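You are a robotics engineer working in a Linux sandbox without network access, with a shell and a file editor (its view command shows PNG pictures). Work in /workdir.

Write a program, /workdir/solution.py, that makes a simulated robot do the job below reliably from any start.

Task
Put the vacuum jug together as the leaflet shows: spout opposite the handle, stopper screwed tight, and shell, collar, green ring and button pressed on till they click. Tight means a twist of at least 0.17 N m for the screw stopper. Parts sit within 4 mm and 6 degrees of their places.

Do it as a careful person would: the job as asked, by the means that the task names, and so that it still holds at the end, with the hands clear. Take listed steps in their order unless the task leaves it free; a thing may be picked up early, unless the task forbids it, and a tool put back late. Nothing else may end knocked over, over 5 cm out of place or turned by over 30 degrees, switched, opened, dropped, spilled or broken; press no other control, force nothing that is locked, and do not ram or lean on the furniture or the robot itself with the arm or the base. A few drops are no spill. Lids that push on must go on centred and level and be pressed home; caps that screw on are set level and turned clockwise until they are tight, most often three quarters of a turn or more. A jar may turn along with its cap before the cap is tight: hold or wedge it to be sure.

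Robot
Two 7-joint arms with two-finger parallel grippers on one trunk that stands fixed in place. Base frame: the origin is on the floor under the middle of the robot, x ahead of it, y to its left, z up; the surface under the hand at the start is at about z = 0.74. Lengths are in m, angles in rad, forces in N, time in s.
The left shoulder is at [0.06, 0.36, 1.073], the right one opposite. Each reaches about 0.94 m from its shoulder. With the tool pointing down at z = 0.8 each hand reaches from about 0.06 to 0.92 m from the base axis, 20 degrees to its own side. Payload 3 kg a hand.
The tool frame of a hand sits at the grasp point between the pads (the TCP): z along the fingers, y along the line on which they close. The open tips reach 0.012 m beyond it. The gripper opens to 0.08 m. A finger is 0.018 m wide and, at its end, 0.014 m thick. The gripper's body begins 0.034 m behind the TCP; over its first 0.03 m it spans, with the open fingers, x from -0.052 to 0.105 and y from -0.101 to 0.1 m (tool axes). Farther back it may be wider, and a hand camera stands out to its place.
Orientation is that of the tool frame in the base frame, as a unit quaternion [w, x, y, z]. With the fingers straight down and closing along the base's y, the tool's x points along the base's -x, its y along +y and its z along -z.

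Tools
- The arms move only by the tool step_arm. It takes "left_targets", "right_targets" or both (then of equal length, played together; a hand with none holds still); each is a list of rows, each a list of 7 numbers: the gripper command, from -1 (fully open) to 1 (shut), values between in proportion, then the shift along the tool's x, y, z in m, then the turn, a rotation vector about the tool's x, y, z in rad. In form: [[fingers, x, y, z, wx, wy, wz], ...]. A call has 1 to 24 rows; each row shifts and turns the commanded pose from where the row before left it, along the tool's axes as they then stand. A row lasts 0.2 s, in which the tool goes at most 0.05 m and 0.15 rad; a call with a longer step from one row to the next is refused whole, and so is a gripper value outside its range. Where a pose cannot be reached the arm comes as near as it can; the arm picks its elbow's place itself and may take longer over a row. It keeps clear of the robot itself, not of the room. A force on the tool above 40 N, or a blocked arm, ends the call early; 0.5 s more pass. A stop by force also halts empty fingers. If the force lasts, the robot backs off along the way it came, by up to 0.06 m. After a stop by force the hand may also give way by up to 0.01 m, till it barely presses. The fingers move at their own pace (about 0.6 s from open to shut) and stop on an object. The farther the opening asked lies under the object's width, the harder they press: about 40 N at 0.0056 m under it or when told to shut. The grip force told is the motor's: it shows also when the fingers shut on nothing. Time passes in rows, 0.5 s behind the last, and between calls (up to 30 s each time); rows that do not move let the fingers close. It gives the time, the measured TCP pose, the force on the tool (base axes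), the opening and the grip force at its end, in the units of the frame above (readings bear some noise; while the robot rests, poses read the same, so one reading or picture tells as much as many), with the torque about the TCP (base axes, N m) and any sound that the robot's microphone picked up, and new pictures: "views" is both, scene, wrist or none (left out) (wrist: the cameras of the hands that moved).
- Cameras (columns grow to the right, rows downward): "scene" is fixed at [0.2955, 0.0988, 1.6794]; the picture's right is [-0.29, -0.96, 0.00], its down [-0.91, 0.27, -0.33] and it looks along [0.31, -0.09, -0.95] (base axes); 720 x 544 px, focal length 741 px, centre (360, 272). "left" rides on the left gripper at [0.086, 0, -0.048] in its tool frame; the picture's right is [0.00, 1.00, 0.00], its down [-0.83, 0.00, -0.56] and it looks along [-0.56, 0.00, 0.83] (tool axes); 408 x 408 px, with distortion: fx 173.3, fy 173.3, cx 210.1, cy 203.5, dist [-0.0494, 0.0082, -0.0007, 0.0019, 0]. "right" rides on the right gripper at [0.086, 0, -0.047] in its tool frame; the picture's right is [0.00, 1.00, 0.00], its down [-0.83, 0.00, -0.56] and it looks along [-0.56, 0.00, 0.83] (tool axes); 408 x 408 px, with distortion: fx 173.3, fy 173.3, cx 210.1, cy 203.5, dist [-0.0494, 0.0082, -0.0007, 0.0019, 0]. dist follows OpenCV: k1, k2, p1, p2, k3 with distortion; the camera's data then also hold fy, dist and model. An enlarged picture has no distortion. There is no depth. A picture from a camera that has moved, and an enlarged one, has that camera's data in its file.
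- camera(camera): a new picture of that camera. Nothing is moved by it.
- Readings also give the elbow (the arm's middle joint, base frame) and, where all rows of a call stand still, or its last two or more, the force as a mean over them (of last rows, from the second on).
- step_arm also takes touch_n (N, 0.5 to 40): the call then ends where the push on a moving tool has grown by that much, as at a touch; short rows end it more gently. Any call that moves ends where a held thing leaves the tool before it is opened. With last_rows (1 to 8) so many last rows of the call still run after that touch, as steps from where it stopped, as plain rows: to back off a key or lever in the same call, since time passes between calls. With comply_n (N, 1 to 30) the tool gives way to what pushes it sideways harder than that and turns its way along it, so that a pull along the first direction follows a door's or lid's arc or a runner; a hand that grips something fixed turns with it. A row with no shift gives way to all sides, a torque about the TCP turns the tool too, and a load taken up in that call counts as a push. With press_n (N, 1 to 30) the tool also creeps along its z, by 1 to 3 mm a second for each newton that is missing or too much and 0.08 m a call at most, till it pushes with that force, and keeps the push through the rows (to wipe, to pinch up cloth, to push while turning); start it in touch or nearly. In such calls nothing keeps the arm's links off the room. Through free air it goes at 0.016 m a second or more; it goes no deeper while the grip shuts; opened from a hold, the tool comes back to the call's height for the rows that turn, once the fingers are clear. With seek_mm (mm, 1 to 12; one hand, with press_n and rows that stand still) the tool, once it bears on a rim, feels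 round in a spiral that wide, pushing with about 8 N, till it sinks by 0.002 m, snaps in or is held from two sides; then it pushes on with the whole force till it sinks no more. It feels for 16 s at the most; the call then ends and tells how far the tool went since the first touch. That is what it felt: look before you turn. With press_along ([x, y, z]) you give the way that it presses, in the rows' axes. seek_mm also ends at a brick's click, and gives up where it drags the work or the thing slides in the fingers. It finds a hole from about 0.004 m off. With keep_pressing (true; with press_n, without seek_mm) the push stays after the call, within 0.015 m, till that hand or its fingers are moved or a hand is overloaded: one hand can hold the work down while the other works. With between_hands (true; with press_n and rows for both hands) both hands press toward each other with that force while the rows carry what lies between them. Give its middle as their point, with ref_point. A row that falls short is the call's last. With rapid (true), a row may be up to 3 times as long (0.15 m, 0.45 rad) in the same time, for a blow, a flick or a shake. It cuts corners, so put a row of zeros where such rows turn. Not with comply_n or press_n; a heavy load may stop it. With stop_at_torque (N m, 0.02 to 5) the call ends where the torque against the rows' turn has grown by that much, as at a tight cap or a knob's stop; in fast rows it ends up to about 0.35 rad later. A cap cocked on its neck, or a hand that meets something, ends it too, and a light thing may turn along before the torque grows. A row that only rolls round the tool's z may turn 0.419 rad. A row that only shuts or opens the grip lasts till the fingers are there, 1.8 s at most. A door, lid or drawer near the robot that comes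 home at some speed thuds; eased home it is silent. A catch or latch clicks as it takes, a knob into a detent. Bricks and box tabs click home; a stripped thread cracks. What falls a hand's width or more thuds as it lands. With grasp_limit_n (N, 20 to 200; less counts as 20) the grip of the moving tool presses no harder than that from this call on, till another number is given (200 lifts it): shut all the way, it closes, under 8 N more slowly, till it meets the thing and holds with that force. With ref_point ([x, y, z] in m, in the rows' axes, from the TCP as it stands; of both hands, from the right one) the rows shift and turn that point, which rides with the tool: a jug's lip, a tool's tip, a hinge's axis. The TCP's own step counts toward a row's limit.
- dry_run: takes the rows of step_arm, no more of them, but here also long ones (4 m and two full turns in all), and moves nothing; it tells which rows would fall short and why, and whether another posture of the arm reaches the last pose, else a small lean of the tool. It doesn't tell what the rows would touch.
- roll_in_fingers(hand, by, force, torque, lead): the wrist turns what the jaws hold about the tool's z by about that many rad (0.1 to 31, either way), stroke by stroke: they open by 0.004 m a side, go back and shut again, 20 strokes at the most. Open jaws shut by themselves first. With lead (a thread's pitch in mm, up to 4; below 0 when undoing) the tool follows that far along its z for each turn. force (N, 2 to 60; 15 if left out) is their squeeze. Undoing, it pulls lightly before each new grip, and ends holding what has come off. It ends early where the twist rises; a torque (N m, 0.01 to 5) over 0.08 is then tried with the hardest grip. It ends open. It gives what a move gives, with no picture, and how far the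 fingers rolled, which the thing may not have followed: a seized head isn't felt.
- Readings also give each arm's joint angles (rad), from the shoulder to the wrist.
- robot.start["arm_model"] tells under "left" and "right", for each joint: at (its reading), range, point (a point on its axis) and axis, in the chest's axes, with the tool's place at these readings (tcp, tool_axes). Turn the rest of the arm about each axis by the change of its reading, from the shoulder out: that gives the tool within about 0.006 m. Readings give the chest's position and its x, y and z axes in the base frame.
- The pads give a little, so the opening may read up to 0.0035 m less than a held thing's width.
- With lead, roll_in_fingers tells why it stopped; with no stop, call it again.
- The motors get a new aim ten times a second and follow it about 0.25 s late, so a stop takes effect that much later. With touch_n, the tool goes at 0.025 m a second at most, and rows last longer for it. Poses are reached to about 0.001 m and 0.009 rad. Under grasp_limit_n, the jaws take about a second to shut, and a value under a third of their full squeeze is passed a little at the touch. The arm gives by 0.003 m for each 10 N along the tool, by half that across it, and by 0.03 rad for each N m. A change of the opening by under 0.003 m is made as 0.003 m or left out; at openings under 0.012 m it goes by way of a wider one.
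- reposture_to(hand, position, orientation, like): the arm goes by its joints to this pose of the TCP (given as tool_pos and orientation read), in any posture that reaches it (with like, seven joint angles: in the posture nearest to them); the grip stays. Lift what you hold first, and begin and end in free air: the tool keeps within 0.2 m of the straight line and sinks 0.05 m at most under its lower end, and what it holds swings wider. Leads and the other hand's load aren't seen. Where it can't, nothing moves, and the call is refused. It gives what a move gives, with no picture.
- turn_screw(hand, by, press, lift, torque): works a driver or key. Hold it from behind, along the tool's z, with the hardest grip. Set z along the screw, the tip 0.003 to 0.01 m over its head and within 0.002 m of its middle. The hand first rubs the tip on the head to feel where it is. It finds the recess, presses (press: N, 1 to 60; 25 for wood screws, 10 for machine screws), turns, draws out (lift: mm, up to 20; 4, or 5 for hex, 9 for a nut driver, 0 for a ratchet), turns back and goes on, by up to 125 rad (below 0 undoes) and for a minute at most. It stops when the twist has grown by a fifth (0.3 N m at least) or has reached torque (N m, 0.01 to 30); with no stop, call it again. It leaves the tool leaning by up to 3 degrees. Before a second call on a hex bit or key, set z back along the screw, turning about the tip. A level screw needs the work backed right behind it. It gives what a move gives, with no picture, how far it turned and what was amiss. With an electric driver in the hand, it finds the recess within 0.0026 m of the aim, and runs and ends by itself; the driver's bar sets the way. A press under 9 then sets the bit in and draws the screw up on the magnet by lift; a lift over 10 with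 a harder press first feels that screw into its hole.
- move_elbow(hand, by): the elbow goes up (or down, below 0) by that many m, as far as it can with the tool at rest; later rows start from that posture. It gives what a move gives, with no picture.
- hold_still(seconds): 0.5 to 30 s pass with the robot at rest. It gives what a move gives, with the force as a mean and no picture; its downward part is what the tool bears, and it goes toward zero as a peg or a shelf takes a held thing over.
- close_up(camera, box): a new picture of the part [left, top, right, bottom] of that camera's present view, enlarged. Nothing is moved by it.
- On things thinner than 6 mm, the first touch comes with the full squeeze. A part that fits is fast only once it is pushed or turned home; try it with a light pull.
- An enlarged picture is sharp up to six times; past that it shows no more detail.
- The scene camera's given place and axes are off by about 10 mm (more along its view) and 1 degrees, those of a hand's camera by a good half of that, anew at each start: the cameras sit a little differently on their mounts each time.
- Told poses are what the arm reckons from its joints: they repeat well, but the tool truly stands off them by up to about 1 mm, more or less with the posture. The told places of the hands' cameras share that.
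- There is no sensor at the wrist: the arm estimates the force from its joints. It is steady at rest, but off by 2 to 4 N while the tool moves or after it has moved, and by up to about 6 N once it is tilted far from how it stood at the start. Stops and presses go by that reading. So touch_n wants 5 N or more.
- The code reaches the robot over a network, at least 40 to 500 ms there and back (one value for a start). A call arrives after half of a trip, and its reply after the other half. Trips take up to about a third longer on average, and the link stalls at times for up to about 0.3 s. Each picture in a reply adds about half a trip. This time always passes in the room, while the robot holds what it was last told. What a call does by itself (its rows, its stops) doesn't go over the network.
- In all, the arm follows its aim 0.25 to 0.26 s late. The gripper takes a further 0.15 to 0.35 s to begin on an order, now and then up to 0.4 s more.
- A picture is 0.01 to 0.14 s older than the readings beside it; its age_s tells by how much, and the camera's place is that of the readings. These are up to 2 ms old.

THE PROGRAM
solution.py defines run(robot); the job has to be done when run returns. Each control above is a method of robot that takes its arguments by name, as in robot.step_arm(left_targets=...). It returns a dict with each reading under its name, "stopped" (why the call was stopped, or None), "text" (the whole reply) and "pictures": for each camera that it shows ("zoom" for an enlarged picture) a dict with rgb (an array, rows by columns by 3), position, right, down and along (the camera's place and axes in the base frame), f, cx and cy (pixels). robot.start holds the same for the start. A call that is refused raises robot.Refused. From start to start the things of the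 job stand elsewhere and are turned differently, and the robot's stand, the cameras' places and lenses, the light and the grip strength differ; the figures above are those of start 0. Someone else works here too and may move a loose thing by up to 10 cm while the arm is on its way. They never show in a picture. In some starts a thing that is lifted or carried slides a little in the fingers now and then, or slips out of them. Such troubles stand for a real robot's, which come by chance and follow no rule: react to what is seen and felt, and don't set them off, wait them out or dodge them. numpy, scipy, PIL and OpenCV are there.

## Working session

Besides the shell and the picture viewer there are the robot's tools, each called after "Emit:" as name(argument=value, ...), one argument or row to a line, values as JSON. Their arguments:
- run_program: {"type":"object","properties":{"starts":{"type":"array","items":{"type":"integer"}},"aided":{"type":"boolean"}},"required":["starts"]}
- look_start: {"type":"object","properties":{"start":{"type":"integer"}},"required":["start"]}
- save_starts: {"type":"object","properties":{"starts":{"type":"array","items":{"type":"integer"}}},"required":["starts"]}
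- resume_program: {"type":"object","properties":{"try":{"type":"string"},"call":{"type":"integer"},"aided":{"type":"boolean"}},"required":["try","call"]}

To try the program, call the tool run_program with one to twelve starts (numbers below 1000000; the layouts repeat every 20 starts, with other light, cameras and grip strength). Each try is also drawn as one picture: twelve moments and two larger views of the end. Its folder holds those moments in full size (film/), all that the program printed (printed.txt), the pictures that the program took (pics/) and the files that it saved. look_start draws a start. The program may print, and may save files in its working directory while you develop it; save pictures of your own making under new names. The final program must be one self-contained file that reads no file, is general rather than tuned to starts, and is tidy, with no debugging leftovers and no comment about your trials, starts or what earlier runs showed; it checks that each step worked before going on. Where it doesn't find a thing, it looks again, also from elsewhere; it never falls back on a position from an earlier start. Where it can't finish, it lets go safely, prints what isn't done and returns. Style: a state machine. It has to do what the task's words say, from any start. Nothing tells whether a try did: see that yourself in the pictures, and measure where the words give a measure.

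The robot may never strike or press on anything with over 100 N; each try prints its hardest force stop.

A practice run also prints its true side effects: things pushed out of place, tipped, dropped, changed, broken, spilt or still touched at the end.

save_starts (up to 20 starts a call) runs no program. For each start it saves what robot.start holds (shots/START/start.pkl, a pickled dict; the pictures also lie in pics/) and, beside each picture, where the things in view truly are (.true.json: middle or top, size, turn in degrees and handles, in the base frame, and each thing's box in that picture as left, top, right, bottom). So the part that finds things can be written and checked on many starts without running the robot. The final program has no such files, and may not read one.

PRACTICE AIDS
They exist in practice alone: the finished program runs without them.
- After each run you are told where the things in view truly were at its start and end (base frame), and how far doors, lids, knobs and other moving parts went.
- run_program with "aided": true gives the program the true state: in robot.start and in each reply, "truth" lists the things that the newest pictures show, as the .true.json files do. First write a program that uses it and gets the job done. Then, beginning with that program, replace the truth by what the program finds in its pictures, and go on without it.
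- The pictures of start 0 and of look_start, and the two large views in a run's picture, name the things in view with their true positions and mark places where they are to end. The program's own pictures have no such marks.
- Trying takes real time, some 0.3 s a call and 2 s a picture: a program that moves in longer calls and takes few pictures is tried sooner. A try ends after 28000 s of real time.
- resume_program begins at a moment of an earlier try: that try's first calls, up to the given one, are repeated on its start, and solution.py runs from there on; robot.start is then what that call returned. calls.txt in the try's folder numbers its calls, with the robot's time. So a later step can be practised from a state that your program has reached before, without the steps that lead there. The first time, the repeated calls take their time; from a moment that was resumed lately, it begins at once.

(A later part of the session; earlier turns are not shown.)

```bash
cd /workdir && cat src/c_view.py src/d_arm.py
```

```text
# ---------------------------------------------------------------- pictures

def box_corners(xs, ys, zs):
    return np.array(list(itertools.product(xs, ys, zs)))


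class View:
    """A picture of a hand camera. Its pose follows the camera's calibration."""
    BINS = 8

    def __init__(self, picture, camera, opening):
        self.camera = camera
        self.rgb = picture["rgb"]
        axes = np.column_stack([picture["right"], picture["down"], picture["along"]])
        self.told = Pose(picture["position"], Rotation.from_matrix(axes).as_matrix())
        self.f = picture["f"]
        self.centre = np.array([picture["cx"], picture["cy"]])
        self.dist = np.array(picture.get("dist", np.zeros(5)))
        self.tone = cv2.GaussianBlur(np.sqrt(self.rgb.astype(np.float32) + 6), (0, 0), 0.8)
        self.slope = [cv2.Sobel(self.tone, -1, 1, 0) / 8, cv2.Sobel(self.tone, -1, 0, 1) / 8]
        self.faint = 0.06 + 2.0 * float(np.percentile(np.linalg.norm(self.slope[0], axis=2), 40))
        self.maps = {}
        self.clear = np.ones(self.rgb.shape[:2], np.uint8)
        self.clear[[0, 1, -2, -1], :] = self.clear[:, [0, 1, -2, -1]] = 0
        self.hide_gripper(opening)

    @property
    def pose(self):
        return self.told @ self.camera.fix

    @property
    def tool(self):
        return self.told @ self.camera.mount.inverse()

    def project(self, points, pose=None):
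        v = (pose or self.pose).local(points)
        xy = v[..., :2] / np.maximum(v[..., 2:], 1e-3)
        if self.dist.any():
            k1, k2, p1, p2, _ = self.dist
            x, y = xy[..., 0], xy[..., 1]
            r2 = np.minimum(x * x + y * y, 4.0)
            gain = 1 + r2 * (k1 + k2 * r2) + 2 * (p1 * y + p2 * x)
            xy = np.stack([x * gain + p2 * r2, y * gain + p1 * r2], -1)
        return xy * self.f + self.centre

    def on_plane(self, pixels, z):
        """Where the rays through these pixels meet the level plane at height z."""
        xy = (np.asarray(pixels, float).reshape(-1, 1, 2) - self.centre) / self.f
        xy = cv2.undistortPoints(xy, np.eye(3), self.dist)[:, 0]
        pose = self.pose
        rays = np.c_[xy, np.ones(len(xy))] @ pose.R.T
        return pose.p + rays * ((z - pose.p[2]) / np.minimum(rays[:, 2:], -1e-3))

    def pixel_size(self, point):
        return max(self.pose.local(point)[2], 0.01) / self.f

    def index(self, pixels):
        """Row and column of each pixel; what lies outside falls on the masked border."""
        rows, cols = self.clear.shape
        return (np.clip(pixels[..., 1] + 0.5, 0, rows - 1).astype(np.int32),
                np.clip(pixels[..., 0] + 0.5, 0, cols - 1).astype(np.int32))

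    def hide(self, points):
        """Leaves out of all matching what the convex body with these points covers."""
        pixels = np.clip(self.project(points), -4000, 4000).astype(np.int32)
        hull = cv2.convexHull(pixels)
        cv2.fillConvexPoly(self.clear, hull, 0)
        cv2.polylines(self.clear, [hull], True, 0, 5)

    def hide_gripper(self, opening):
        tool, half = self.tool, opening / 2
        for side in (-1, 1):
            tip = box_corners([-0.0095, 0.0095], [half, half + 0.016], [-0.008, 0.0125])
            root = box_corners([-0.011, 0.011], [half + 0.008, half + 0.028], [-0.036])
            self.hide(tool.place(tip * [1, side, 1]))
            self.hide(tool.place(np.vstack([tip[::2], root]) * [1, side, 1]))
        self.hide(tool.place(box_corners([-0.02, 0.022], [-0.1, 0.1], [-0.033, -0.06])))

    def edge_map(self, slack):
        """How plainly an edge of each direction passes within slack pixels of each pixel."""
        slack = int(round(slack))
        if slack not in self.maps:
            angles = np.arange(self.BINS) * np.pi / self.BINS
            across = [np.linalg.norm(np.cos(a) * self.slope[1] - np.sin(a) * self.slope[0], axis=2) for a in angles]
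            disc = cv2.getStructuringElement(cv2.MORPH_ELLIPSE, (2 * (slack // 2) + 1,) * 2)
            layers = []
            for k, strength in enumerate(across):
                excess = np.maximum(strength - across[(k + self.BINS // 2) % self.BINS] - 0.3 * self.faint, 0)
                layer = cv2.dilate(excess / (excess + 1.5 * self.faint), disc)
                layers.append(cv2.GaussianBlur(layer, (0, 0), 0.3 + 0.4 * slack))
            self.maps[slack] = (np.array(layers) * 255).astype(np.uint8)
        return self.maps[slack]

    def edges_of(self, shape, pose, pixels_apart, rods=False):
        """The shape's edges in the base frame, with their pixels and directions in the picture."""
        spacing = max(pixels_apart * self.pixel_size(pose.place(shape.middle)), 0.8 * MM)
        points, tangents, numbers = shape.edges(pose.local(self.pose.p), spacing, rods)
        pixels = self.project(pose.place(points))
        along = unit(self.project(pose.place(points + 0.1 * MM * tangents)) - pixels)
        return pose.place(points), pixels, along, numbers

    def agreement(self, shape, pose, shifts, step, pixels_apart, rods=False):
        """For each shift of the shape: how well its edges show, and how much of it is in view."""
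        points, _, along, _ = self.edges_of(shape, pose, pixels_apart, rods)
        bins = np.round(np.arctan2(along[:, 1], along[:, 0]) * self.BINS / np.pi).astype(int) % self.BINS
        rows, cols = self.index(self.project(points + shifts[:, None]))
        clear = self.clear[rows, cols]
        shown = self.edge_map(step / self.pixel_size(pose.place(shape.middle)))[bins, rows, cols]
        count = clear.sum(1)
        return (shown * clear).sum(1) / 255 / np.maximum(count, 1), count / max(len(points), 1)

    def nearest_edges(self, pixels, along, reach):
        """Distance to the likeliest edge across each model point, and how plain that edge is."""
        normals = along[:, ::-1] * [1, -1]
        offsets = np.arange(-2 * reach - 2, 2 * reach + 2.1, 0.5)
        band = 0
        for slide in (-2, 0, 2):
            at = (pixels + slide * along)[:, None] + offsets[:, None] * normals[:, None]
            band = band + cv2.remap(self.tone, at.astype(np.float32), None, cv2.INTER_CUBIC,
                                    borderMode=cv2.BORDER_REPLICATE) / 3
        slope = np.linalg.norm(np.gradient(band, 0.5, axis=1), axis=2)
        left, mid, right = slope[:, :-2], slope[:, 1:-1], slope[:, 2:]
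        plain = mid / (mid + self.faint) * ((mid >= left) & (mid > right) & (mid > 0.5 * self.faint))
        best = (plain ** 2 * np.exp(-0.5 * (offsets[1:-1] / reach) ** 2)).argmax(1)
        at = np.arange(len(best)), best
        bend = np.minimum(left[at] - 2 * mid[at] + right[at], -1e-9)
        return normals, offsets[1:-1][best] + 0.25 * np.clip((left[at] - right[at]) / bend, -2, 2), plain[at]


def grid(step, reach):
    counts = np.round(np.asarray(reach) / step).astype(int)
    return np.stack(np.meshgrid(*(np.arange(-n, n + 1) for n in counts), indexing="ij"), -1).reshape(-1, 3) * step


def agreement(views, shape, pose, shifts, step, pixels_apart, rods=False):
    """Agreement over several views; a shape that is hardly in view counts for little."""
    total, weight = 0, 0.1 * len(views)
    for view in views:
        shown, share = view.agreement(shape, pose, shifts, step, pixels_apart, rods)
        total, weight = total + shown * share, weight + share
    return total / weight


def best_match(views, shape, poses, shifts, step, pixels_apart=6, rods=False):
    scores = [agreement(views, shape, pose, shifts, step, pixels_apart, rods) for pose in poses]
    i, j = np.unravel_index(np.argmax(scores), (len(poses), len(shifts)))
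    return Pose(poses[i].p + shifts[j], poses[i].R), scores[i][j]


def home_in(views, shape, pose, reach, axes=np.eye(3), rods=False):
    """Shifts the shape, by up to reach along each of the axes, to where its edges show best."""
    finest = 2 * min(view.pixel_size(pose.place(shape.middle)) for view in views)
    step = max(max(reach) / 8, finest)
    while True:
        pose, _ = best_match(views, shape, [pose], grid(step, reach) @ axes.T, step, 14, rods)
        if step < 1.5 * finest:
            return pose
        reach, step = np.minimum(2 * step, reach), step / 2


def fit(views, shape, start, doubt, frame=None, rods=False):
    """Fits the shape's edges to the views and tells what share of them is really there.

    doubt: how far the pose may be from the start, along and about the axes of the frame.
    Every edge may lie a little wider or narrower than the model has it.
    """
    frame = frame or Pose(start.p)
    pose, twist = start, np.zeros(6)
    for reach in (3.0, 2.0, 1.5, 1.2):
        slopes, gaps, plain, groups, slop = [], [], [], [], []
        for view in views:
            points, pixels, along, numbers = view.edges_of(shape, pose, 5, rods)
            keep = view.clear[view.index(pixels)] > 0
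            if keep.sum() < 10:
                continue
            points, pixels, along = points[keep], pixels[keep], along[keep]
            normals, gap, strength = view.nearest_edges(pixels, along, reach)
            moves = [*frame.R.T, *(np.cross(axis, points - frame.p) for axis in frame.R.T)]
            slopes.append(np.array([((view.project(points + 1e-5 * move) - pixels) * normals).sum(1) / 1e-5
                                    for move in moves]).T)
            gaps.append(gap)
            plain.append(strength)
            _, group = np.unique(numbers[keep], return_inverse=True)
            groups.append(group + len(slop))
            slop += [0.2 + 0.05 * MM / view.pixel_size(pose.place(shape.middle))] * (group.max() + 1)
        if not gaps:
            return start, 0.0
        gaps, plain = np.concatenate(gaps), np.concatenate(plain)
        design = np.hstack([np.vstack(slopes), np.eye(len(slop))[np.concatenate(groups)]])
        ridge = 1 / np.maximum(np.r_[doubt, slop], 1e-6) ** 2
        left = gaps
        for scale in (reach, reach / 2, 0.6, 0.6):
            weight = plain ** 2 / (1 + (left / scale) ** 2) ** 2 / 0.6 ** 2
            change = np.linalg.solve(design.T @ (design * weight[:, None]) + np.diag(ridge),
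                                     design.T @ (weight * gaps) - ridge * np.r_[twist, np.zeros(len(slop))])
            left = gaps - design @ change
        twist += change[:6]
        pose = frame @ Pose(twist[:3], turn(twist[3:])) @ frame.inverse() @ start
    return pose, float(np.mean((plain > 0.45) * np.exp(-(left / 0.9) ** 2)))


def doubt(level, height, tilt=0.0, spin=0.0):
    return np.array([level, level, height, tilt, tilt, spin])


def calibrate(camera, views, foot):
    """Corrects the camera's place on the hand so that all its views show the foot in one place.

    Returns that place and the share of the views that agree on it.
    """
    shape = SHAPES["foot"]
    for reach, tilt in ((0.028, 0.015), (0.006, 0.004), (0.001, 0.001)):
        found = [fit([view], shape, home_in([view], shape, foot, [reach] * 3), doubt(reach, reach, tilt))
                 for view in views]
        rays = np.array([view.pose.local(pose.place(shape.middle)) for view, (pose, _) in zip(views, found)])
        weights = np.array([quality for _, quality in found]) ** 2 / (0.1 * MM + reach / 30)

        def misses(x):
            fix, middle = Pose(x[:3], turn(x[3:6])), [x[6], x[7], TABLE_Z + shape.middle[2]]
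            miss = np.array([(view.told @ fix).local(middle) for view in views]) - rays
            return miss - 0.9 * (miss * unit(rays)).sum(1, keepdims=True) * unit(rays)

        x = least_squares(lambda x: np.r_[x[:6] / 0.012, (misses(x) * weights[:, None]).ravel()],
                          np.r_[camera.fix.p, turn_of(camera.fix.R), foot.p[:2]], x_scale=MM, loss="soft_l1").x
        camera.fix, foot = Pose(x[:3], turn(x[3:6])), upright([x[6], x[7], TABLE_Z])
    return foot, np.linalg.norm(misses(x), axis=1), np.array([quality for _, quality in found])

# ---------------------------------------------------------------- the arms

class Camera:
    """A hand camera: where it is told to sit on the tool, and the correction to that."""

    def __init__(self, picture, tool):
        self.fix = Pose()
        self.mount = Pose()
        self.lens = View(picture, self, 0.0)
        self.mount = tool.inverse() @ self.lens.told

    def frame(self, tool, points):
        """The square of the picture that shows these points, as far as it can."""
        pixels = self.lens.project(points, tool @ self.mount @ self.fix)
        size = min(self.lens.clear.shape)
        low, high = np.clip(pixels.min(0), 0, size), np.clip(pixels.max(0), 0, size)
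        side = int(np.clip((high - low).max(), size / 6, size))
        left, top = np.clip((low + high - side) / 2, 0, size - side).astype(int).tolist()
        return [left, top, left + side, top + side]


class Arm:
    WIDEST = 0.08
    UPPER_ARM, FOREARM, WRIST_OFFSET, HAND = 0.3266, 0.3928, 0.088, 0.207
    ROLL_RANGE = (-3.648, 2.077)

    def __init__(self, robot, side):
        self.robot, self.side = robot, side
        self.sign = 1 if side == "left" else -1
        self.shoulder = np.array([0.06, 0.36 * self.sign, 1.073])
        self.fingers = -1.0
        self.bias = np.zeros(3)
        self.read(robot.start)
        self.camera = Camera(robot.start["pictures"][side], self.pose)
        self.calibrated = False

    def read(self, reply):
        w, x, y, z = reply[f"{self.side}_orientation"]
        self.pose = Pose(reply[f"{self.side}_tool_pos"] + self.bias, Rotation.from_quat([x, y, z, w]).as_matrix())
        self.force = np.array(reply[f"{self.side}_force"])
        self.moment = np.array(reply[f"{self.side}_moment"])
        self.opening = reply[f"{self.side}_grip_width"]
        self.roll = reply[f"{self.side}_joint angles"][6]
        self.stopped = reply["stopped"]
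        self.text = reply["text"]
        return reply

    def posture(self, tool):
        """Where elbow and wrist are for a tool pose, and the angle of the last joint."""
        root, elbow = tool.p - self.HAND * tool.axis, self.shoulder + self.UPPER_ARM * UP
        for _ in range(3):
            back = unit(elbow - root - (elbow - root) @ tool.axis * tool.axis)
            wrist = root + self.WRIST_OFFSET * back
            span = np.linalg.norm(wrist - self.shoulder)
            out = (wrist - self.shoulder) / span
            cosine = np.clip((self.UPPER_ARM ** 2 + span ** 2 - self.FOREARM ** 2) / (2 * span * self.UPPER_ARM), -1, 1)
            elbow = self.shoulder + self.UPPER_ARM * (cosine * out + np.sqrt(1 - cosine ** 2) * unit(UP - out[2] * out))
        middle = np.mean(self.ROLL_RANGE)
        return elbow, wrist, middle + wrap(self.sign * bearing(back @ tool.R) - middle)

    def reaches(self, tool, spare_roll=0.15, stretch=0.7):
        _, wrist, roll = self.posture(tool)
        return (0.24 < np.linalg.norm(wrist - self.shoulder) < stretch
                and self.ROLL_RANGE[0] + spare_roll < roll < self.ROLL_RANGE[1] - spare_roll)

    def sweep(self, start, goal):
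        """Poses from start to goal, turning the way round that the last joint allows."""
        swing = bearing(goal.p - self.shoulder) - bearing(start.p - self.shoulder)
        likely = self.sign * (self.posture(goal)[2] - self.posture(start)[2]) + swing
        spin = likely + wrap(bearing(goal.R[:, 1]) - bearing(start.R[:, 1]) - likely)
        lean = turn_of((turn_z(spin) @ start.R).T @ goal.R)
        count = int(max(np.linalg.norm(goal.p - start.p) / 0.04, np.hypot(spin, np.linalg.norm(lean)) / 0.13)) + 1
        return [Pose(start.p + share * (goal.p - start.p), turn_z(share * spin) @ start.R @ turn(share * lean))
                for share in np.arange(1, count + 1) / count]

    def rows(self, way, step=0.045):
        rows, last = [], self.pose
        for pose in way:
            shift, spin = pose.p - last.p, turn_of(last.R.T @ pose.R)
            count = int(max(np.linalg.norm(shift) / step, np.linalg.norm(spin) / 0.14)) + 1
            for i in range(count):
                axes = last.R @ turn(spin * i / count)
                rows.append([self.fingers, *(shift @ axes / count).tolist(), *(spin / count).tolist()])
            last = pose
        return rows

    def still(self, count=1):
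        return [[self.fingers, 0, 0, 0, 0, 0, 0]] * count

    def play(self, rows, **options):
        self.read(self.robot.step_arm(**{f"{self.side}_targets": rows}, **options))

    def move(self, *way, step=0.045):
        """Goes through these poses in free air."""
        rows = self.rows(way, step) + self.still()
        for first in range(0, len(rows), 24):
            expected = self.pose
            for row in rows[first:first + 24]:
                expected = expected @ Pose(row[1:4], turn(row[4:]))
            self.play(rows[first:first + 24])
            if self.stopped or np.linalg.norm(self.pose.p - expected.p) > 0.015:
                raise Trouble(f"the {self.side} arm did not get where it was sent")

    def set_fingers(self, opening):
        self.fingers = float(np.clip(1 - 2 * opening / self.WIDEST, -1, 1))

    def grip(self, opening, **options):
        self.set_fingers(opening)
        self.play(self.still(), **options)

    def look(self, points):
        """An enlarged picture of these points. It also tells the tool's pose more finely than the readings."""
        reply = self.robot.close_up(camera=self.side, box=self.camera.frame(self.pose, points))
        view = View(reply["pictures"]["zoom"], self.camera, self.opening)
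        self.bias = self.bias + view.tool.p - self.pose.p
        self.pose = view.tool
        return view
```

```bash
cd /workdir && cat src/e_room.py dev/exp1.py dev/r1.py dev/mk.py
```

```text
# ---------------------------------------------------------------- keeping clear

HAND_BOXES = [([-0.053, -0.102, -0.16], [0.053, 0.102, -0.034]), ([0.0, -0.035, -0.12], [0.106, 0.035, -0.033])]
WRIST_RADIUS = 0.065
AMPLE = 0.03


def distance_to_segment(points, a, b):
    share = np.clip((points - a) @ (b - a) / ((b - a) @ (b - a)), 0, 1)
    return np.linalg.norm(points - a - share[:, None] * (b - a), axis=1).min()


def clearance(arm, tool, opening, obstacles, load=None):
    """The least gap between the arm at this pose and the obstacles (points) or the table.

    load: the points of a held part, in the tool's frame.
    """
    boxes = HAND_BOXES + [([-0.01, -opening / 2 - 0.017, -0.012], [0.01, opening / 2 + 0.017, 0.012]),
                          ([-0.011, -opening / 2 - 0.028, -0.034], [0.011, opening / 2 + 0.028, -0.012])]
    if load is not None:
        boxes.append((load.min(0), load.max(0)))
    low, high = np.array(boxes).transpose(1, 0, 2)
    middles, halves = (low + high) / 2, (high - low) / 2
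    gap = (tool.place(middles[:2])[:, 2] - halves[:2] @ np.abs(tool.R[2])).min() - TABLE_Z
    local = tool.local(obstacles)
    local = local[np.all((local > low.min(0) - AMPLE) & (local < high.max(0) + AMPLE), axis=1)]
    if len(local):
        gap = min(gap, np.linalg.norm(np.maximum(np.abs(local[:, None] - middles) - halves, 0), axis=2).min())
    elbow, wrist, _ = arm.posture(tool)
    root = tool.p - arm.HAND * tool.axis
    tall = obstacles[obstacles[:, 2] > min(root[2], wrist[2]) - WRIST_RADIUS - AMPLE]
    if len(tall):
        gap = min(gap, distance_to_segment(tall, root, wrist) - WRIST_RADIUS,
                  distance_to_segment(tall, wrist, elbow) - WRIST_RADIUS)
    return min(float(gap), AMPLE)


def descent_clearance(arm, tool, opening, obstacles, load=None):
    """The least gap on the way down to this pose; below zero if it is out of reach."""
    if not (arm.reaches(tool) and arm.reaches(tool.raised(0.1))):
        return -1.0
    gap = AMPLE
    for lift in (0.0, 0.03, 0.07, 0.12, 0.18):
        if gap > 0:
            gap = min(gap, clearance(arm, tool.raised(lift), opening, obstacles, load))
    return gap


def route(arm, goal, opening, obstacles, load=None):
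    """The lowest way to the goal (up, across and down) that keeps well clear of everything."""
    best, best_gap = None, 0.0
    for height in np.arange(min(arm.pose.p[2], goal.p[2]), 1.3, 0.03):
        first, last = (pose.raised(max(height - pose.p[2], 0)) for pose in (arm.pose, goal))
        across = arm.sweep(first, last)
        if not all(arm.reaches(pose, 0.0, 0.712) for pose in across):
            continue
        gap = min(clearance(arm, pose, opening, obstacles, load) for pose in [first, *across])
        if load is not None:
            gap = min(gap, *(pose.place(load)[:, 2].min() - TABLE_Z for pose in [first, *across]))
        if gap > best_gap + 0.002:
            best, best_gap = [first, *across, goal], gap
        if best_gap >= 0.02:
            break
    if best is None:
        raise Trouble("there is no free way for the arm")
    return best

# ---------------------------------------------------------------- experiment
import pickle, base64, time
np.set_printoptions(suppress=True, precision=2, linewidth=170)
NAMES={'jug foot':'foot','liner cushion':'cushion','mirrored flask liner':'liner','neck seal':'seal','tea leaf basket':'basket','steel jug shell':'shell','spout collar':'collar','screw stopper':'stopper','marker ring':'ring','pouring button':'button'}
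GZ=dict(cushion=.019,liner=.157,shell=.1675,seal=.0195,collar=.036,basket=.084,stopper=.034,ring=.0145,button=.0225)
GW=dict(cushion=.0432,liner=.044,shell=.052,seal=.0492,collar=.06,basket=.008,stopper=.0512,ring=.047,button=.028)
SEAT=dict(foot=0,cushion=5,liner=21,shell=16,seal=179,collar=171,basket=143,stopper=200,ring=236,button=235)
ENTRY=dict(cushion=6,liner=13,shell=16,seal=6,collar=22,basket=75,stopper=25,ring=8,button=9)
ONTO=dict(cushion='foot',liner='foot',shell='liner',seal='liner',collar='shell',basket='collar',stopper='collar',ring='stopper',button='stopper')
def true_pose(name,t):
    a=np.radians(t['yaw']);c=np.array(t['centre'])
    if name=='shell' and t['tilt']>45:
        ax=heading(a-np.pi/2);h=-heading(a)*np.cos(0.49)-UP*np.sin(0.49);mid=c-0.0245*h;mid[2]=0.7925
        return Pose(mid-0.084*ax,np.column_stack([-h,np.cross(ax,-h),ax]))
    c=c+heading(a)*{'shell':0.0245,'collar':-0.01}.get(name,0);c[2]=t['foot_top_z'][0]
    return upright(c,a)
def box_cloud(pose,size,sp=0.012):
    ax=[np.linspace(-s/2,s/2,int(s/sp)+2) for s in size];g=np.stack(np.meshgrid(*ax,indexing='ij'),-1).reshape(-1,3)
    return pose.place(g[(np.abs(g)>np.array(size)/2-1e-6).any(1)&(g[:,2]>-size[2]/2+1e-6)])
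def true_fixtures(things):
    out=[]
    for t in things:
        if t['name']=='jug leaflet':
            a=np.radians(t['yaw']);w=heading(a);b=heading(a+np.pi/2);c=np.array(t['centre']);c[2]=0.74;f=c-0.097*b
            out.append(np.array([f+u*w+v*(0.134*b+0.265*UP) for u in np.linspace(-.21,.21,36) for v in np.linspace(0,1,25)]))
        elif 'board' in t['name']:
            c=np.array(t['centre']);c[2]=0.825
            out.append(box_cloud(upright(c),(0.09,0.32,0.17),0.015))
    return np.vstack(out) if out else np.zeros((0,3))
class Spy:
    def __init__(s,robot):
        s.robot=robot;s.start=robot.start;s.truth={};s.n=0;s.note(robot.start);s.Refused=robot.Refused;s.last=None
    def note(s,o):
        for t in o.get('truth',[]) or []: s.truth[t['name'] if 'board' not in t['name'] else t['name']+str(round(t['centre'][0],2))]=t
    def __getattr__(s,k):
        def call(**a):
            s.n+=1;o=getattr(s.robot,k)(**a);s.note(o)
            if 'pictures' in o and o['pictures']: s.last=o['pictures']
            odd=[l[:200] for l in o['text'].split('\n') if not l.startswith(('left_','right_','chest','t:','stops so far'))]
            if k not in('close_up','camera') and (odd or o['stopped']): print('     #',s.n,k,odd,[x for x in o if not x.startswith(('left_','right_','chest')) and x not in('t','text','stopped','truth','pictures')])
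            return o
        return call
def mm(v): return (np.asarray(v)*1e3).round(2)
FINE=dict(SHAPES,liner=LINER_NECK,shell=SHELL_NECK)
class Job:
    def __init__(s,robot):
        s.r=robot;s.arms=[Arm(robot,'left'),Arm(robot,'right')];s.parts={};s.fitted=['foot'];s.held=None;s.log=[]
    def look(s,arm,name,pose,margin,tag,sh=None):
        sh=sh or FINE[name];pts=pose.place(sh.hull)
        v=arm.look(np.vstack([pts+margin*d for d in np.vstack([np.eye(3),-np.eye(3)])]))
        s.log.append(dict(tag=tag,name=name,pic=s.r.last['zoom'],hand=arm.side,opening=arm.opening,pose=(pose.p,pose.R),fix=(arm.camera.fix.p,arm.camera.fix.R),mount=(arm.camera.mount.p,arm.camera.mount.R),held=s.held and (s.held[0],s.held[1].p,s.held[1].R),call=s.r.n))
        if s.held and s.held[0]!=name: v.hide((arm.pose@s.held[1]).place(SHAPES[s.held[0]].hull))
        return v
    def obstacles(s,*skip):
        return np.vstack([s.fixtures]+[p.place(SHAPES[k].cloud) for k,p in s.parts.items() if k not in skip and not (s.held and k==s.held[0])])
    def load(s): return s.held and s.held[1].place(SHAPES[s.held[0]].cloud)
    def travel(s,arm,goal):
        op=(1-arm.fingers)*0.04 if not s.held else arm.opening
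        arm.move(*route(arm,goal,op,s.obstacles(),s.load()))
        if np.linalg.norm(arm.pose.p-goal.p)>0.003: print('   travel err',mm(arm.pose.p-goal.p),arm.stopped)
    def vantage(s,arm,top,R,back,height):
        op=(1-arm.fingers)*0.04 if not s.held else arm.opening
        O=s.obstacles();ahead=unit((-R[:,0])*[1,1,0])
        for b in (back,(back+0.086)/2,0.086):
            for h in np.arange(height,0.4,0.02):
                tool=Pose(top-b*ahead+h*UP-R@arm.camera.mount.p,R)
                if descent_clearance(arm,tool,op,O,s.load())>0.015: return tool
    def calibrate(s,arm):
        foot,sh=s.parts['foot'],SHAPES['foot'];views=[];mounts=[]
        az=bearing(foot.p-arm.shoulder)
        for roll,back,h in [(1.6,.086,.12),(0.2,.24,.2),(0.2,0,.12),(0.2,.086,.36),(-1.4,.086,.12),(-2.9,.086,.12),(-2.9,0,.3)]:
            tool=s.vantage(arm,foot.p+.034*UP,tool_down([0,0,0],az+arm.sign*roll).R,back,h)
            if tool is None: continue
            s.travel(arm,tool);told=Pose(arm.pose.p-arm.bias,arm.pose.R)
            views.append(s.look(arm,'foot',foot,0.015,'cal'));mounts.append(told.inverse()@views[-1].told)
        foot,miss,q=calibrate(arm.camera,views,foot);print('cal',arm.side,mm(arm.camera.fix.p),mm(miss),q)
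        print('   foot vs truth',mm(foot.p-s.parts['foot'].p),'mount',mm(np.mean([m.p for m in mounts],0)),mm(arm.camera.mount.p))
        arm.camera.mount=Pose(np.mean([m.p for m in mounts],0),Rotation.from_matrix([m.R for m in mounts]).mean().as_matrix())
        s.parts['foot']=foot;arm.calibrated=True
    def use(s,arm):
        for o in s.arms:
            park=tool_down([0.3,o.sign*0.56,1.15],o.sign*0.5)
            if o is not arm and apart(o.pose.p,park.p)>0.05: s.travel(o,park)
        if not arm.calibrated: s.calibrate(arm)
    def sight(s,arm,name,R,reach=0.006,sh=None):
        sh=sh or FINE[name];pose=s.parts[name];H=SHAPES[name].height
        s.travel(arm,s.vantage(arm,pose.p+H*UP,R,0,0.1))
        v=s.look(arm,name,pose,reach,'top',sh)
        st=home_in([v],sh,pose,[reach,reach,0])
        rods=name=='collar' and name not in s.fitted
        p,q=fit([v],sh,st,doubt(.001,.0003,0,0.05*rods),rods=rods)
        print('   top',name,mm(p.p-pose.p),'q %.2f'%q,'h %.3f'%(v.pose.p[2]-pose.p[2]-H))
        s.parts[name]=p.at_height(pose.p[2]);return v
    def settle(s,arm,goal,tol=0.0003,tries=4):
        for i in range(tries):
            arm.move(goal)
            if np.linalg.norm((arm.pose.p-goal.p)[:2])<tol: break
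    def pick(s,arm,name,yaws=np.arange(36)*np.pi/18,force=40):
        sh=SHAPES[name];O=s.obstacles(name);op=min(GW[name]+0.014,0.08);P=s.parts[name]
        def score(y):
            t=tool_down(P.p+GZ[name]*UP,y);return descent_clearance(arm,t,op,O)-0.002*abs(arm.posture(t)[2]+0.3)
        yaw=max(yaws,key=score);R=tool_down([0,0,0],yaw).R
        print('pick',name,arm.side,'yaw %.2f gap %.3f'%(yaw,score(yaw)),'call',s.r.n)
        arm.set_fingers(op)
        if s.r.truth: s.parts[name]=true_pose(name,[t for k,t in s.r.truth.items() if NAMES.get(k)==name][0])
        v1=s.sight(arm,name,R);P=s.parts[name]
        s.travel(arm,Pose(P.p+(sh.height+0.035)*UP,R))
        v2=s.look(arm,name,P,0.004,'top2');rods=name=='collar';sh=FINE[name]
        P2,q=fit([v1,v2],sh,home_in([v1,v2],sh,P,[.001,.001,.002]),doubt(.001,.001,0,0.03*rods),rods=rods)
        print('   both',mm(P2.p-P.p),'z',mm(P2.p[2]-.74),'q %.2f'%q);P=P2
        if fit([v2],sh,P,doubt(.0003,.0003))[1]<0.35:
            assert s.r.n<420
            s.r.camera(camera=arm.side);s.parts[name]=true_pose(name,[t for k,t in s.r.truth.items() if NAMES.get(k)==name][0]);y=s.parts[name].yaw
            return s.pick(arm,name,[y,y+np.pi] if name=='collar' else yaws,force)
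        goal=Pose([P.p[0],P.p[1],TABLE_Z+GZ[name]],R)
        arm.move(goal.raised(0.004),step=0.015);s.settle(arm,goal,0.0005,2)
        arm.grip(0.043 if name=='seal' else 0,grasp_limit_n=force)
        assert arm.opening>0.004
        s.held=(name,arm.pose.inverse()@P);s.inhand(arm,P);print('   held',mm(s.held[1].p))
        arm.move(arm.pose.raised(0.04),step=0.02);s.inhand(arm)
    def inhand(s,arm,P=None):
        name,h=s.held;sh=FINE[name];v=s.look(arm,name,arm.pose@h,0.003,'hand');P=P or arm.pose@h;rods=name=='collar';T=arm.pose
        st=home_in([v],sh,P,[0,.002,.003],T.R)
        H,q=fit([v],sh,st,[.00005,.001,.001,.01,.02,.03*rods],Pose(P.place(sh.middle),T.R),rods=rods)
        print('   inhand',mm((H.place(sh.middle)-P.place(sh.middle))@T.R),'tilt',mm(turn_of(H.R@P.R.T)@T.R),'q %.2f'%q,'w %.4f'%arm.opening,'F',arm.force)
        if name in('liner','shell','cushion'): H=Pose(P.p+H.place(sh.middle)-P.place(sh.middle),P.R)
        s.held=(name,T.inverse()@H);return v
    def skirt(s,arm,reach=0.008,foot=False):
        P=arm.pose@s.held[1];v=s.look(arm,'shell',P,0.008,'skirt',SHELL_SKIRT);P=arm.pose@s.held[1];neck=P.place([0,0,.165])
        B,q=fit([v],SHELL_SKIRT,home_in([v],SHELL_SKIRT,P,[reach,reach,0]),doubt(.001,0))
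        R=turn(np.cross(P.axis,unit(neck-B.p)))@P.R;H=Pose(neck-0.165*R[:,2],R)
        B,q=fit([v],SHELL_SKIRT,H,[0,0,0,.005,.005,0],Pose(neck));H=B
        s.held=('shell',arm.pose.inverse()@H);txt='   skirt %s q %.2f'%(mm(H.p-P.p),q)
        if foot:
            v.hide(H.place(SHAPES['shell'].hull));F0=s.parts['foot'];sh=SHAPES['foot']
            F,q=fit([v],sh,home_in([v],sh,F0,[.002,.002,0]),doubt(.001,0));txt+=' foot %s q %.2f'%(mm(F.p-F0.p),q);s.foot_seen=F
        print(txt);return H
    def erect(s,arm):
        S=s.parts['shell'];sh=SHAPES['shell'];O=s.obstacles('shell');best=[]
        def grasp(S,lean,side): return tool_down(S.place([0,0,.1545+.009*np.cos(lean)+.012*np.sin(lean)]),bearing(S.axis)+(side<0)*np.pi,side*lean)
        spot=S.place(sh.middle);spot[2]=TABLE_Z
        for lean in (0.55,0.8,1.05):
            for side in(1,-1):
                g=grasp(S,lean,side);gap=descent_clearance(arm,g,0.07,O)
                if gap<=0: continue
                h=g.inverse()@S;load=h.place(sh.cloud)
                for y in np.arange(12)*np.pi/6:
                    t=upright(spot,y)@h.inverse();g2=descent_clearance(arm,t,0.07,O,load)
                    el,wr,roll=arm.posture(t);bend=np.arccos(unit(wr-el)@t.axis)
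                    best.append((min(gap,g2)-0.002*abs(roll-arm.posture(g)[2])-0.02*max(0,0.9-bend),lean,side,y,gap,g2,bend))
        _,lean,side,y,*r=max(best);print('erect',lean,side,y,np.round(r,3),'call',s.r.n)
        arm.set_fingers(0.07);R=tool_down([0,0,0],bearing(S.axis)+(side<0)*np.pi).R
        s.travel(arm,s.vantage(arm,S.place([0,0,.13])+.0525*UP,R,0,0.14));v=s.look(arm,'shell',S,0.01,'lying',sh)
        st=home_in([v],sh,S,[.008,.008,0],rods=True);S1,q=fit([v],sh,st,doubt(.002,.001,0,.03),Pose(S.place(sh.middle)),True)
        print('   lying',mm(S1.place([0,0,.165])-S.place([0,0,.165])),mm(turn_of(S1.R@S.R.T)),'q %.2f'%q);S=S1
        g=grasp(S,lean,side);s.travel(arm,g.raised(0.06));v2=s.look(arm,'shell',S,0.005,'lying2',sh.between(.1,.17))
        S1,q=fit([v,v2],sh,home_in([v,v2],sh,S,[.002,.002,.002]),doubt(.002,.001,0,.02),Pose(S.place([0,0,.15])),True)
        print('   lying2',mm(S1.place([0,0,.165])-S.place([0,0,.165])),mm(turn_of(S1.R@S.R.T)),'q %.2f'%q);S=S1;g=grasp(S,lean,side)
        arm.move(g.raised(0.01),step=0.015);arm.play(arm.rows([g]),touch_n=6);print('   at',mm(arm.pose.p-g.p),arm.force)
        arm.grip(0,grasp_limit_n=200);s.held=('shell',arm.pose.inverse()@S);print('   w',arm.opening,arm.force)
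        def pivot(tag):
            P=arm.pose@s.held[1];v=s.look(arm,'shell',P,0.02,tag,sh.between(.12,.17));T=arm.pose;P=T@s.held[1]
            st,_=best_match([v],sh,[T@Pose(R=turn([0,a,0]))@s.held[1] for a in np.arange(-1.6,1.6,.04)],grid(.001,[.002,.002,.002]),.001,12)
            H,q=fit([v],sh,st,[.002,.001,.002,.02,.03,.02],T,True);print('   pivot',mm((H.place([0,0,.165])-P.place([0,0,.165]))@T.R),mm(turn_of(H.R@P.R.T)@T.R),'q %.2f'%q,'w',arm.opening,arm.force);s.tru('shell');s.held=('shell',T.inverse()@H)
        arm.move(arm.pose.at_height(0.945),step=0.012);pivot('lifted')
        P=arm.pose@s.held[1];y=Pose(R=turn(unit(np.cross(P.axis,UP))*P.tilt)@P.R).yaw;spot=P.place([0,0,.165])*[1,1,0]+TABLE_Z*UP;spot=(spot+S.place(sh.middle)*[1,1,0]+TABLE_Z*UP)/2
        t=upright(spot+.02*UP,y)@s.held[1].inverse();s.travel(arm,t);pivot('upright');print('   joints',s.r.hold_still(seconds=.5)[arm.side+'_joint angles'],np.round(arm.posture(arm.pose)[2],2))
        t=upright(spot,y)@s.held[1].inverse();arm.move(t.raised(.008));arm.play(arm.rows([t.raised(-0.006)]),touch_n=6);print('   down',mm(arm.pose.p-t.p),arm.force)
        arm.grip(0.07);s.held=None;s.parts['shell']=upright(spot,y);arm.move(arm.pose.raised(0.06));s.r.camera(camera=arm.side);s.tru('shell')
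    def seat_shell(s,arm):
        F=s.parts['foot'];yaw=s.place_yaw(arm,F.at_height(.757).p);R=tool_down([0,0,0],yaw).R
        s.sight(arm,'liner',R,0.004);N=s.parts['liner'].place([0,0,.164]);print('   liner off',mm(N-F.p))
        s.travel(arm,s.tool_for(F.at_height(.935).p,yaw));s.inhand(arm);s.skirt(arm)
        arm.move(s.tool_for(F.at_height(.925).p,yaw));arm.move(s.tool_for(F.at_height(.80).p,yaw),step=0.01);s.inhand(arm);s.skirt(arm,0.003,True)
        s.save('hover')
        def target(z):
            b=s.foot_seen.at_height(.774).p;ax=unit(N*[1,1,0]+.925*UP-b);h=s.held[1];Rr=turn(np.cross((R@h.R)[:,2],ax))@R
            return Pose(b+(z-.774)*UP-Rr@h.p,Rr)
        for z in (.783,.780,.778,.777):
            arm.move(target(z));H=s.skirt(arm,0.001,True);print('   z',z,'bottom',mm(H.p-s.foot_seen.p),'neck',mm(H.place([0,0,.151])-N)[:2],arm.force)
        F0=arm.force.copy();out=[];arm.move(target(.7755))
        for i in range(18):
            arm.play([[arm.fingers,*(-0.002*UP@arm.pose.R).tolist(),0,0,0]]);P=arm.pose@s.held[1];out.append('%.1f:%.1f'%((P.p[2]-.757)*1e3,arm.force[2]-F0[2]))
            if arm.force[2]-F0[2]>(8 if P.p[2]>.768 else 30) or arm.stopped: break
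        print('   creep',' '.join(out),arm.force-F0);s.inhand(arm);s.tru('shell','liner','foot')
    def tool_for(s,p,yaw):
        h=s.held[1];R=tool_down([0,0,0],yaw).R;part=R@h.R
        level=turn(np.cross(part[:,2],UP));R=level@R
        return Pose(p-R@h.p,R)
    def place_yaw(s,arm,p,yaws=np.arange(24)*np.pi/12):
        O=s.obstacles(*s.fitted);name=s.held[0]
        def score(y):
            t=s.tool_for(p,y);return descent_clearance(arm,t,GW[name]+0.008,O)-0.002*abs(arm.posture(t)[2]+0.3)
        return max(yaws,key=score)
    def over(s,arm,yaws=np.arange(24)*np.pi/12):
        name=s.held[0];z=TABLE_Z+SEAT[name]*MM;on=ONTO[name]
        yaw=s.place_yaw(arm,s.parts['foot'].at_height(z).p,yaws)
        v1=s.sight(arm,on,tool_down([0,0,0],yaw).R,0.004);T=s.parts[on]
        hover=T.at_height(z+(ENTRY[name]+20)*MM).p
        s.travel(arm,s.tool_for(hover,yaw))
        v2=s.look(arm,on,T,0.003,'hover');T2,q=fit([v1,v2],FINE[on],home_in([v1,v2],FINE[on],T,[.001,.001,.002]),doubt(.001,.001))
        print('   hover',on,mm(T2.p-T.p),'z',mm(T2.p[2]-.74),'q %.2f'%q,'yaw %.2f'%yaw);s.parts[on]=T2.at_height(T.p[2])
        s.inhand(arm)
        return T2.at_height(z).p,yaw
    def creep(s,arm,p,yaw,z0,fmax,dz=0.002,zmin=-0.015,**k):
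        s.settle(arm,s.tool_for(p+(z0+.002)*UP,yaw));s.settle(arm,s.tool_for(p+z0*UP,yaw));F0=arm.force.copy();z=z0;out=[]
        while z>zmin:
            arm.play([[arm.fingers,*(-dz*UP@arm.pose.R).tolist(),0,0,0]],**k);z-=dz
            P=arm.pose@s.held[1];out.append('%.1f:%.1f'%((P.p[2]-p[2])*1e3,arm.force[2]-F0[2]))
            if arm.force[2]-F0[2]>fmax or arm.stopped: break
        print('   creep',' '.join(out),'xy',mm(P.p-p)[:2],'F',arm.force-F0,'w %.4f'%arm.opening)
    def release(s,arm,gap=0.008,up=0.05):
        name,h=s.held;P=arm.pose@h
        arm.grip(min(GW[name]+gap,0.08));s.held=None
        s.parts[name]=upright(P.p,P.yaw).at_height(TABLE_Z+SEAT[name]*MM)
        arm.play([[arm.fingers,0,0,-up/3,0,0,0]]*3)
        return name
    def tru(s,*names):
        for k,t in s.r.truth.items():
            if NAMES.get(k) in names: print('   T',NAMES[k],mm(true_pose(NAMES[k],t).p-s.parts['foot'].p),'yaw',t['yaw'],'tilt',t['tilt'],t['foot_top_z'])
    def arm_for(s,name):
        a=min(s.arms,key=lambda a:apart(a.shoulder,s.parts[name].p));s.use(a);return a
    def survey(s):
        L,A=s.arms
        for x,dy,pitch in [(0.36,0.115,-0.05),(0.59,0.115,0.3),(0.59,-0.115,0.3),(0.36,-0.115,-0.05)][1:]:
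            rl=L.rows([tool_down([x,0.165+dy,1.1],0,pitch)]);rr=A.rows([tool_down([x,-0.185+dy,1.1],0,pitch)])
            n=max(len(rl),len(rr))+1
            o=s.r.step_arm(left_targets=rl+L.still(n-len(rl)),right_targets=rr+A.still(n-len(rr)),views='wrist');L.read(o);A.read(o)
        s.parts={NAMES[k]:true_pose(NAMES[k],t) for k,t in s.r.truth.items() if k in NAMES};s.fixtures=true_fixtures(s.r.truth.values())
    def save(s,tag):
        pk=lambda P:(P.p,P.R)
        pickle.dump(dict(n=s.r.n,parts={k:pk(p) for k,p in s.parts.items()},fitted=s.fitted,held=s.held and (s.held[0],pk(s.held[1])),truth=s.r.truth,
            arms=[(pk(a.camera.fix),pk(a.camera.mount),a.calibrated,a.fingers,a.bias) for a in s.arms]),open(f'state_{tag}.pkl','wb'));print('== state',tag,'call',s.r.n)
    def dump(s): pickle.dump(s.log,open('log.pkl','wb'))
def resume(robot,state,start):
    st=pickle.load(open(state,'rb'));r=Spy(robot);r.truth=st['truth'];r.n=st['n']
    r.start=dict(robot.hold_still(seconds=0.5));r.n+=1;r.start['pictures']=pickle.load(open(f'/workdir/shots/{start%20}/start.pkl','rb'))['pictures']
    J=Job(r);J.parts={k:Pose(*p) for k,p in st['parts'].items()};J.fitted=st['fitted'];J.held=st['held'] and (st['held'][0],Pose(*st['held'][1]));J.fixtures=true_fixtures(r.truth.values())
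    for a,(f,m,c,g,b) in zip(J.arms,st['arms']): a.camera.fix=Pose(*f);a.camera.mount=Pose(*m);a.calibrated=c;a.fingers=g;a.bias=b;a.read(r.start)
    return J
def screw(J,L):
    m0=L.moment.copy();out=[];y0=bearing(L.pose.R[:,1]);z0=L.pose.p[2];tot=0
    for i in range(16):
        L.play([[1,0,0,0.0002,0,0,0.3]]);tot+=0.3
        out.append('%.1f:z%.1f m%.3f F%.1f'%(tot,(L.pose.p[2]-z0)*1e3,L.moment[2]-m0[2],L.force[2]))
        if i%4==3: J.r.camera(camera=L.side);J.tru('stopper','collar','shell')
        if abs(L.moment[2]-m0[2])>0.35 or L.stopped: break
    print(' | '.join(out))
def run(robot):
    J=Job(Spy(robot))
    try:
        J.survey();L,A=J.arms;J.use(A);J.use(L)
        arm=J.arm_for('cushion');J.pick(arm,'cushion',force=20);p,yaw=J.over(arm);J.creep(arm,p,yaw,0.008,3,dz=0.0015);J.fitted.append(J.release(arm,0.006))
        J.use(L);J.pick(L,'liner');p,yaw=J.over(L);J.creep(L,p,yaw,0.004,3,dz=0.0015);J.fitted.append(J.release(L))
        J.erect(L)
        y=J.parts['shell'].yaw;J.pick(L,'shell',[y+np.pi/2,y-np.pi/2],200);J.skirt(L);J.seat_shell(L)
        L.play([[1,0,0,-0.008,0,0,0]]);J.fitted.append(J.release(L));J.parts['shell']=upright(J.parts['foot'].at_height(.756).p,J.parts['shell'].yaw);J.save('shell')
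        L=J.arm_for('seal');J.pick(L,'seal',force=20);p,yaw=J.over(L);J.creep(L,p,yaw,0.008,4,dz=0.0015);J.fitted.append(J.release(L));J.sight(L,'seal',tool_down([0,0,0],yaw).R);J.tru('seal');J.save('seal')
        L=J.arm_for('collar');y=J.parts['collar'].yaw;J.pick(L,'collar',[y+d for d in (-.4,0,.4,np.pi-.4,np.pi,np.pi+.4)],200);C=L.pose@J.held[1]
        ONTO['collar']='seal'
        yaw=bearing(-L.pose.R[:,0])+J.parts['shell'].yaw-C.yaw
        p,yaw=J.over(L,[yaw]);J.creep(L,p,yaw,0.024,30,dz=0.002,zmin=-0.025);J.inhand(L);J.tru('collar','shell');L.play([[1,0,0,-0.008,0,0,0]]);J.fitted.append(J.release(L))
        J.sight(L,'collar',tool_down([0,0,0],yaw).R);J.tru('collar','shell');J.save('collar')
        L=J.arm_for('basket');J.pick(L,'basket',force=20);p,yaw=J.over(L);J.creep(L,p,yaw,0.08,3,dz=0.004,zmin=-0.01);J.tru('basket');J.fitted.append(J.release(L))
        J.sight(L,'collar',tool_down([0,0,0],yaw).R);J.tru('basket','collar');J.save('basket')
        L=J.arm_for('stopper');J.pick(L,'stopper',force=200);p,yaw=J.over(L,[bearing(J.parts['foot'].p-L.shoulder)+(1.8 if L.sign>0 else 3.3)]);J.creep(L,p,yaw,0.025,6,dz=0.002,zmin=-0.01);J.inhand(L);J.tru('stopper','collar');J.save('stopper')
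        screw(J,L);J.save('screwed')
    finally: J.dump()
import sys,glob,os
src='\n'.join(open(f).read().rstrip('\n')+'\n' for f in sorted(glob.glob('/workdir/src/[a-z]_*.py')) if os.path.basename(f)[0]<=sys.argv[1])
open('/workdir/solution.py','w').write(src+''.join('\n'+open(f).read() for f in sys.argv[2:]))
```

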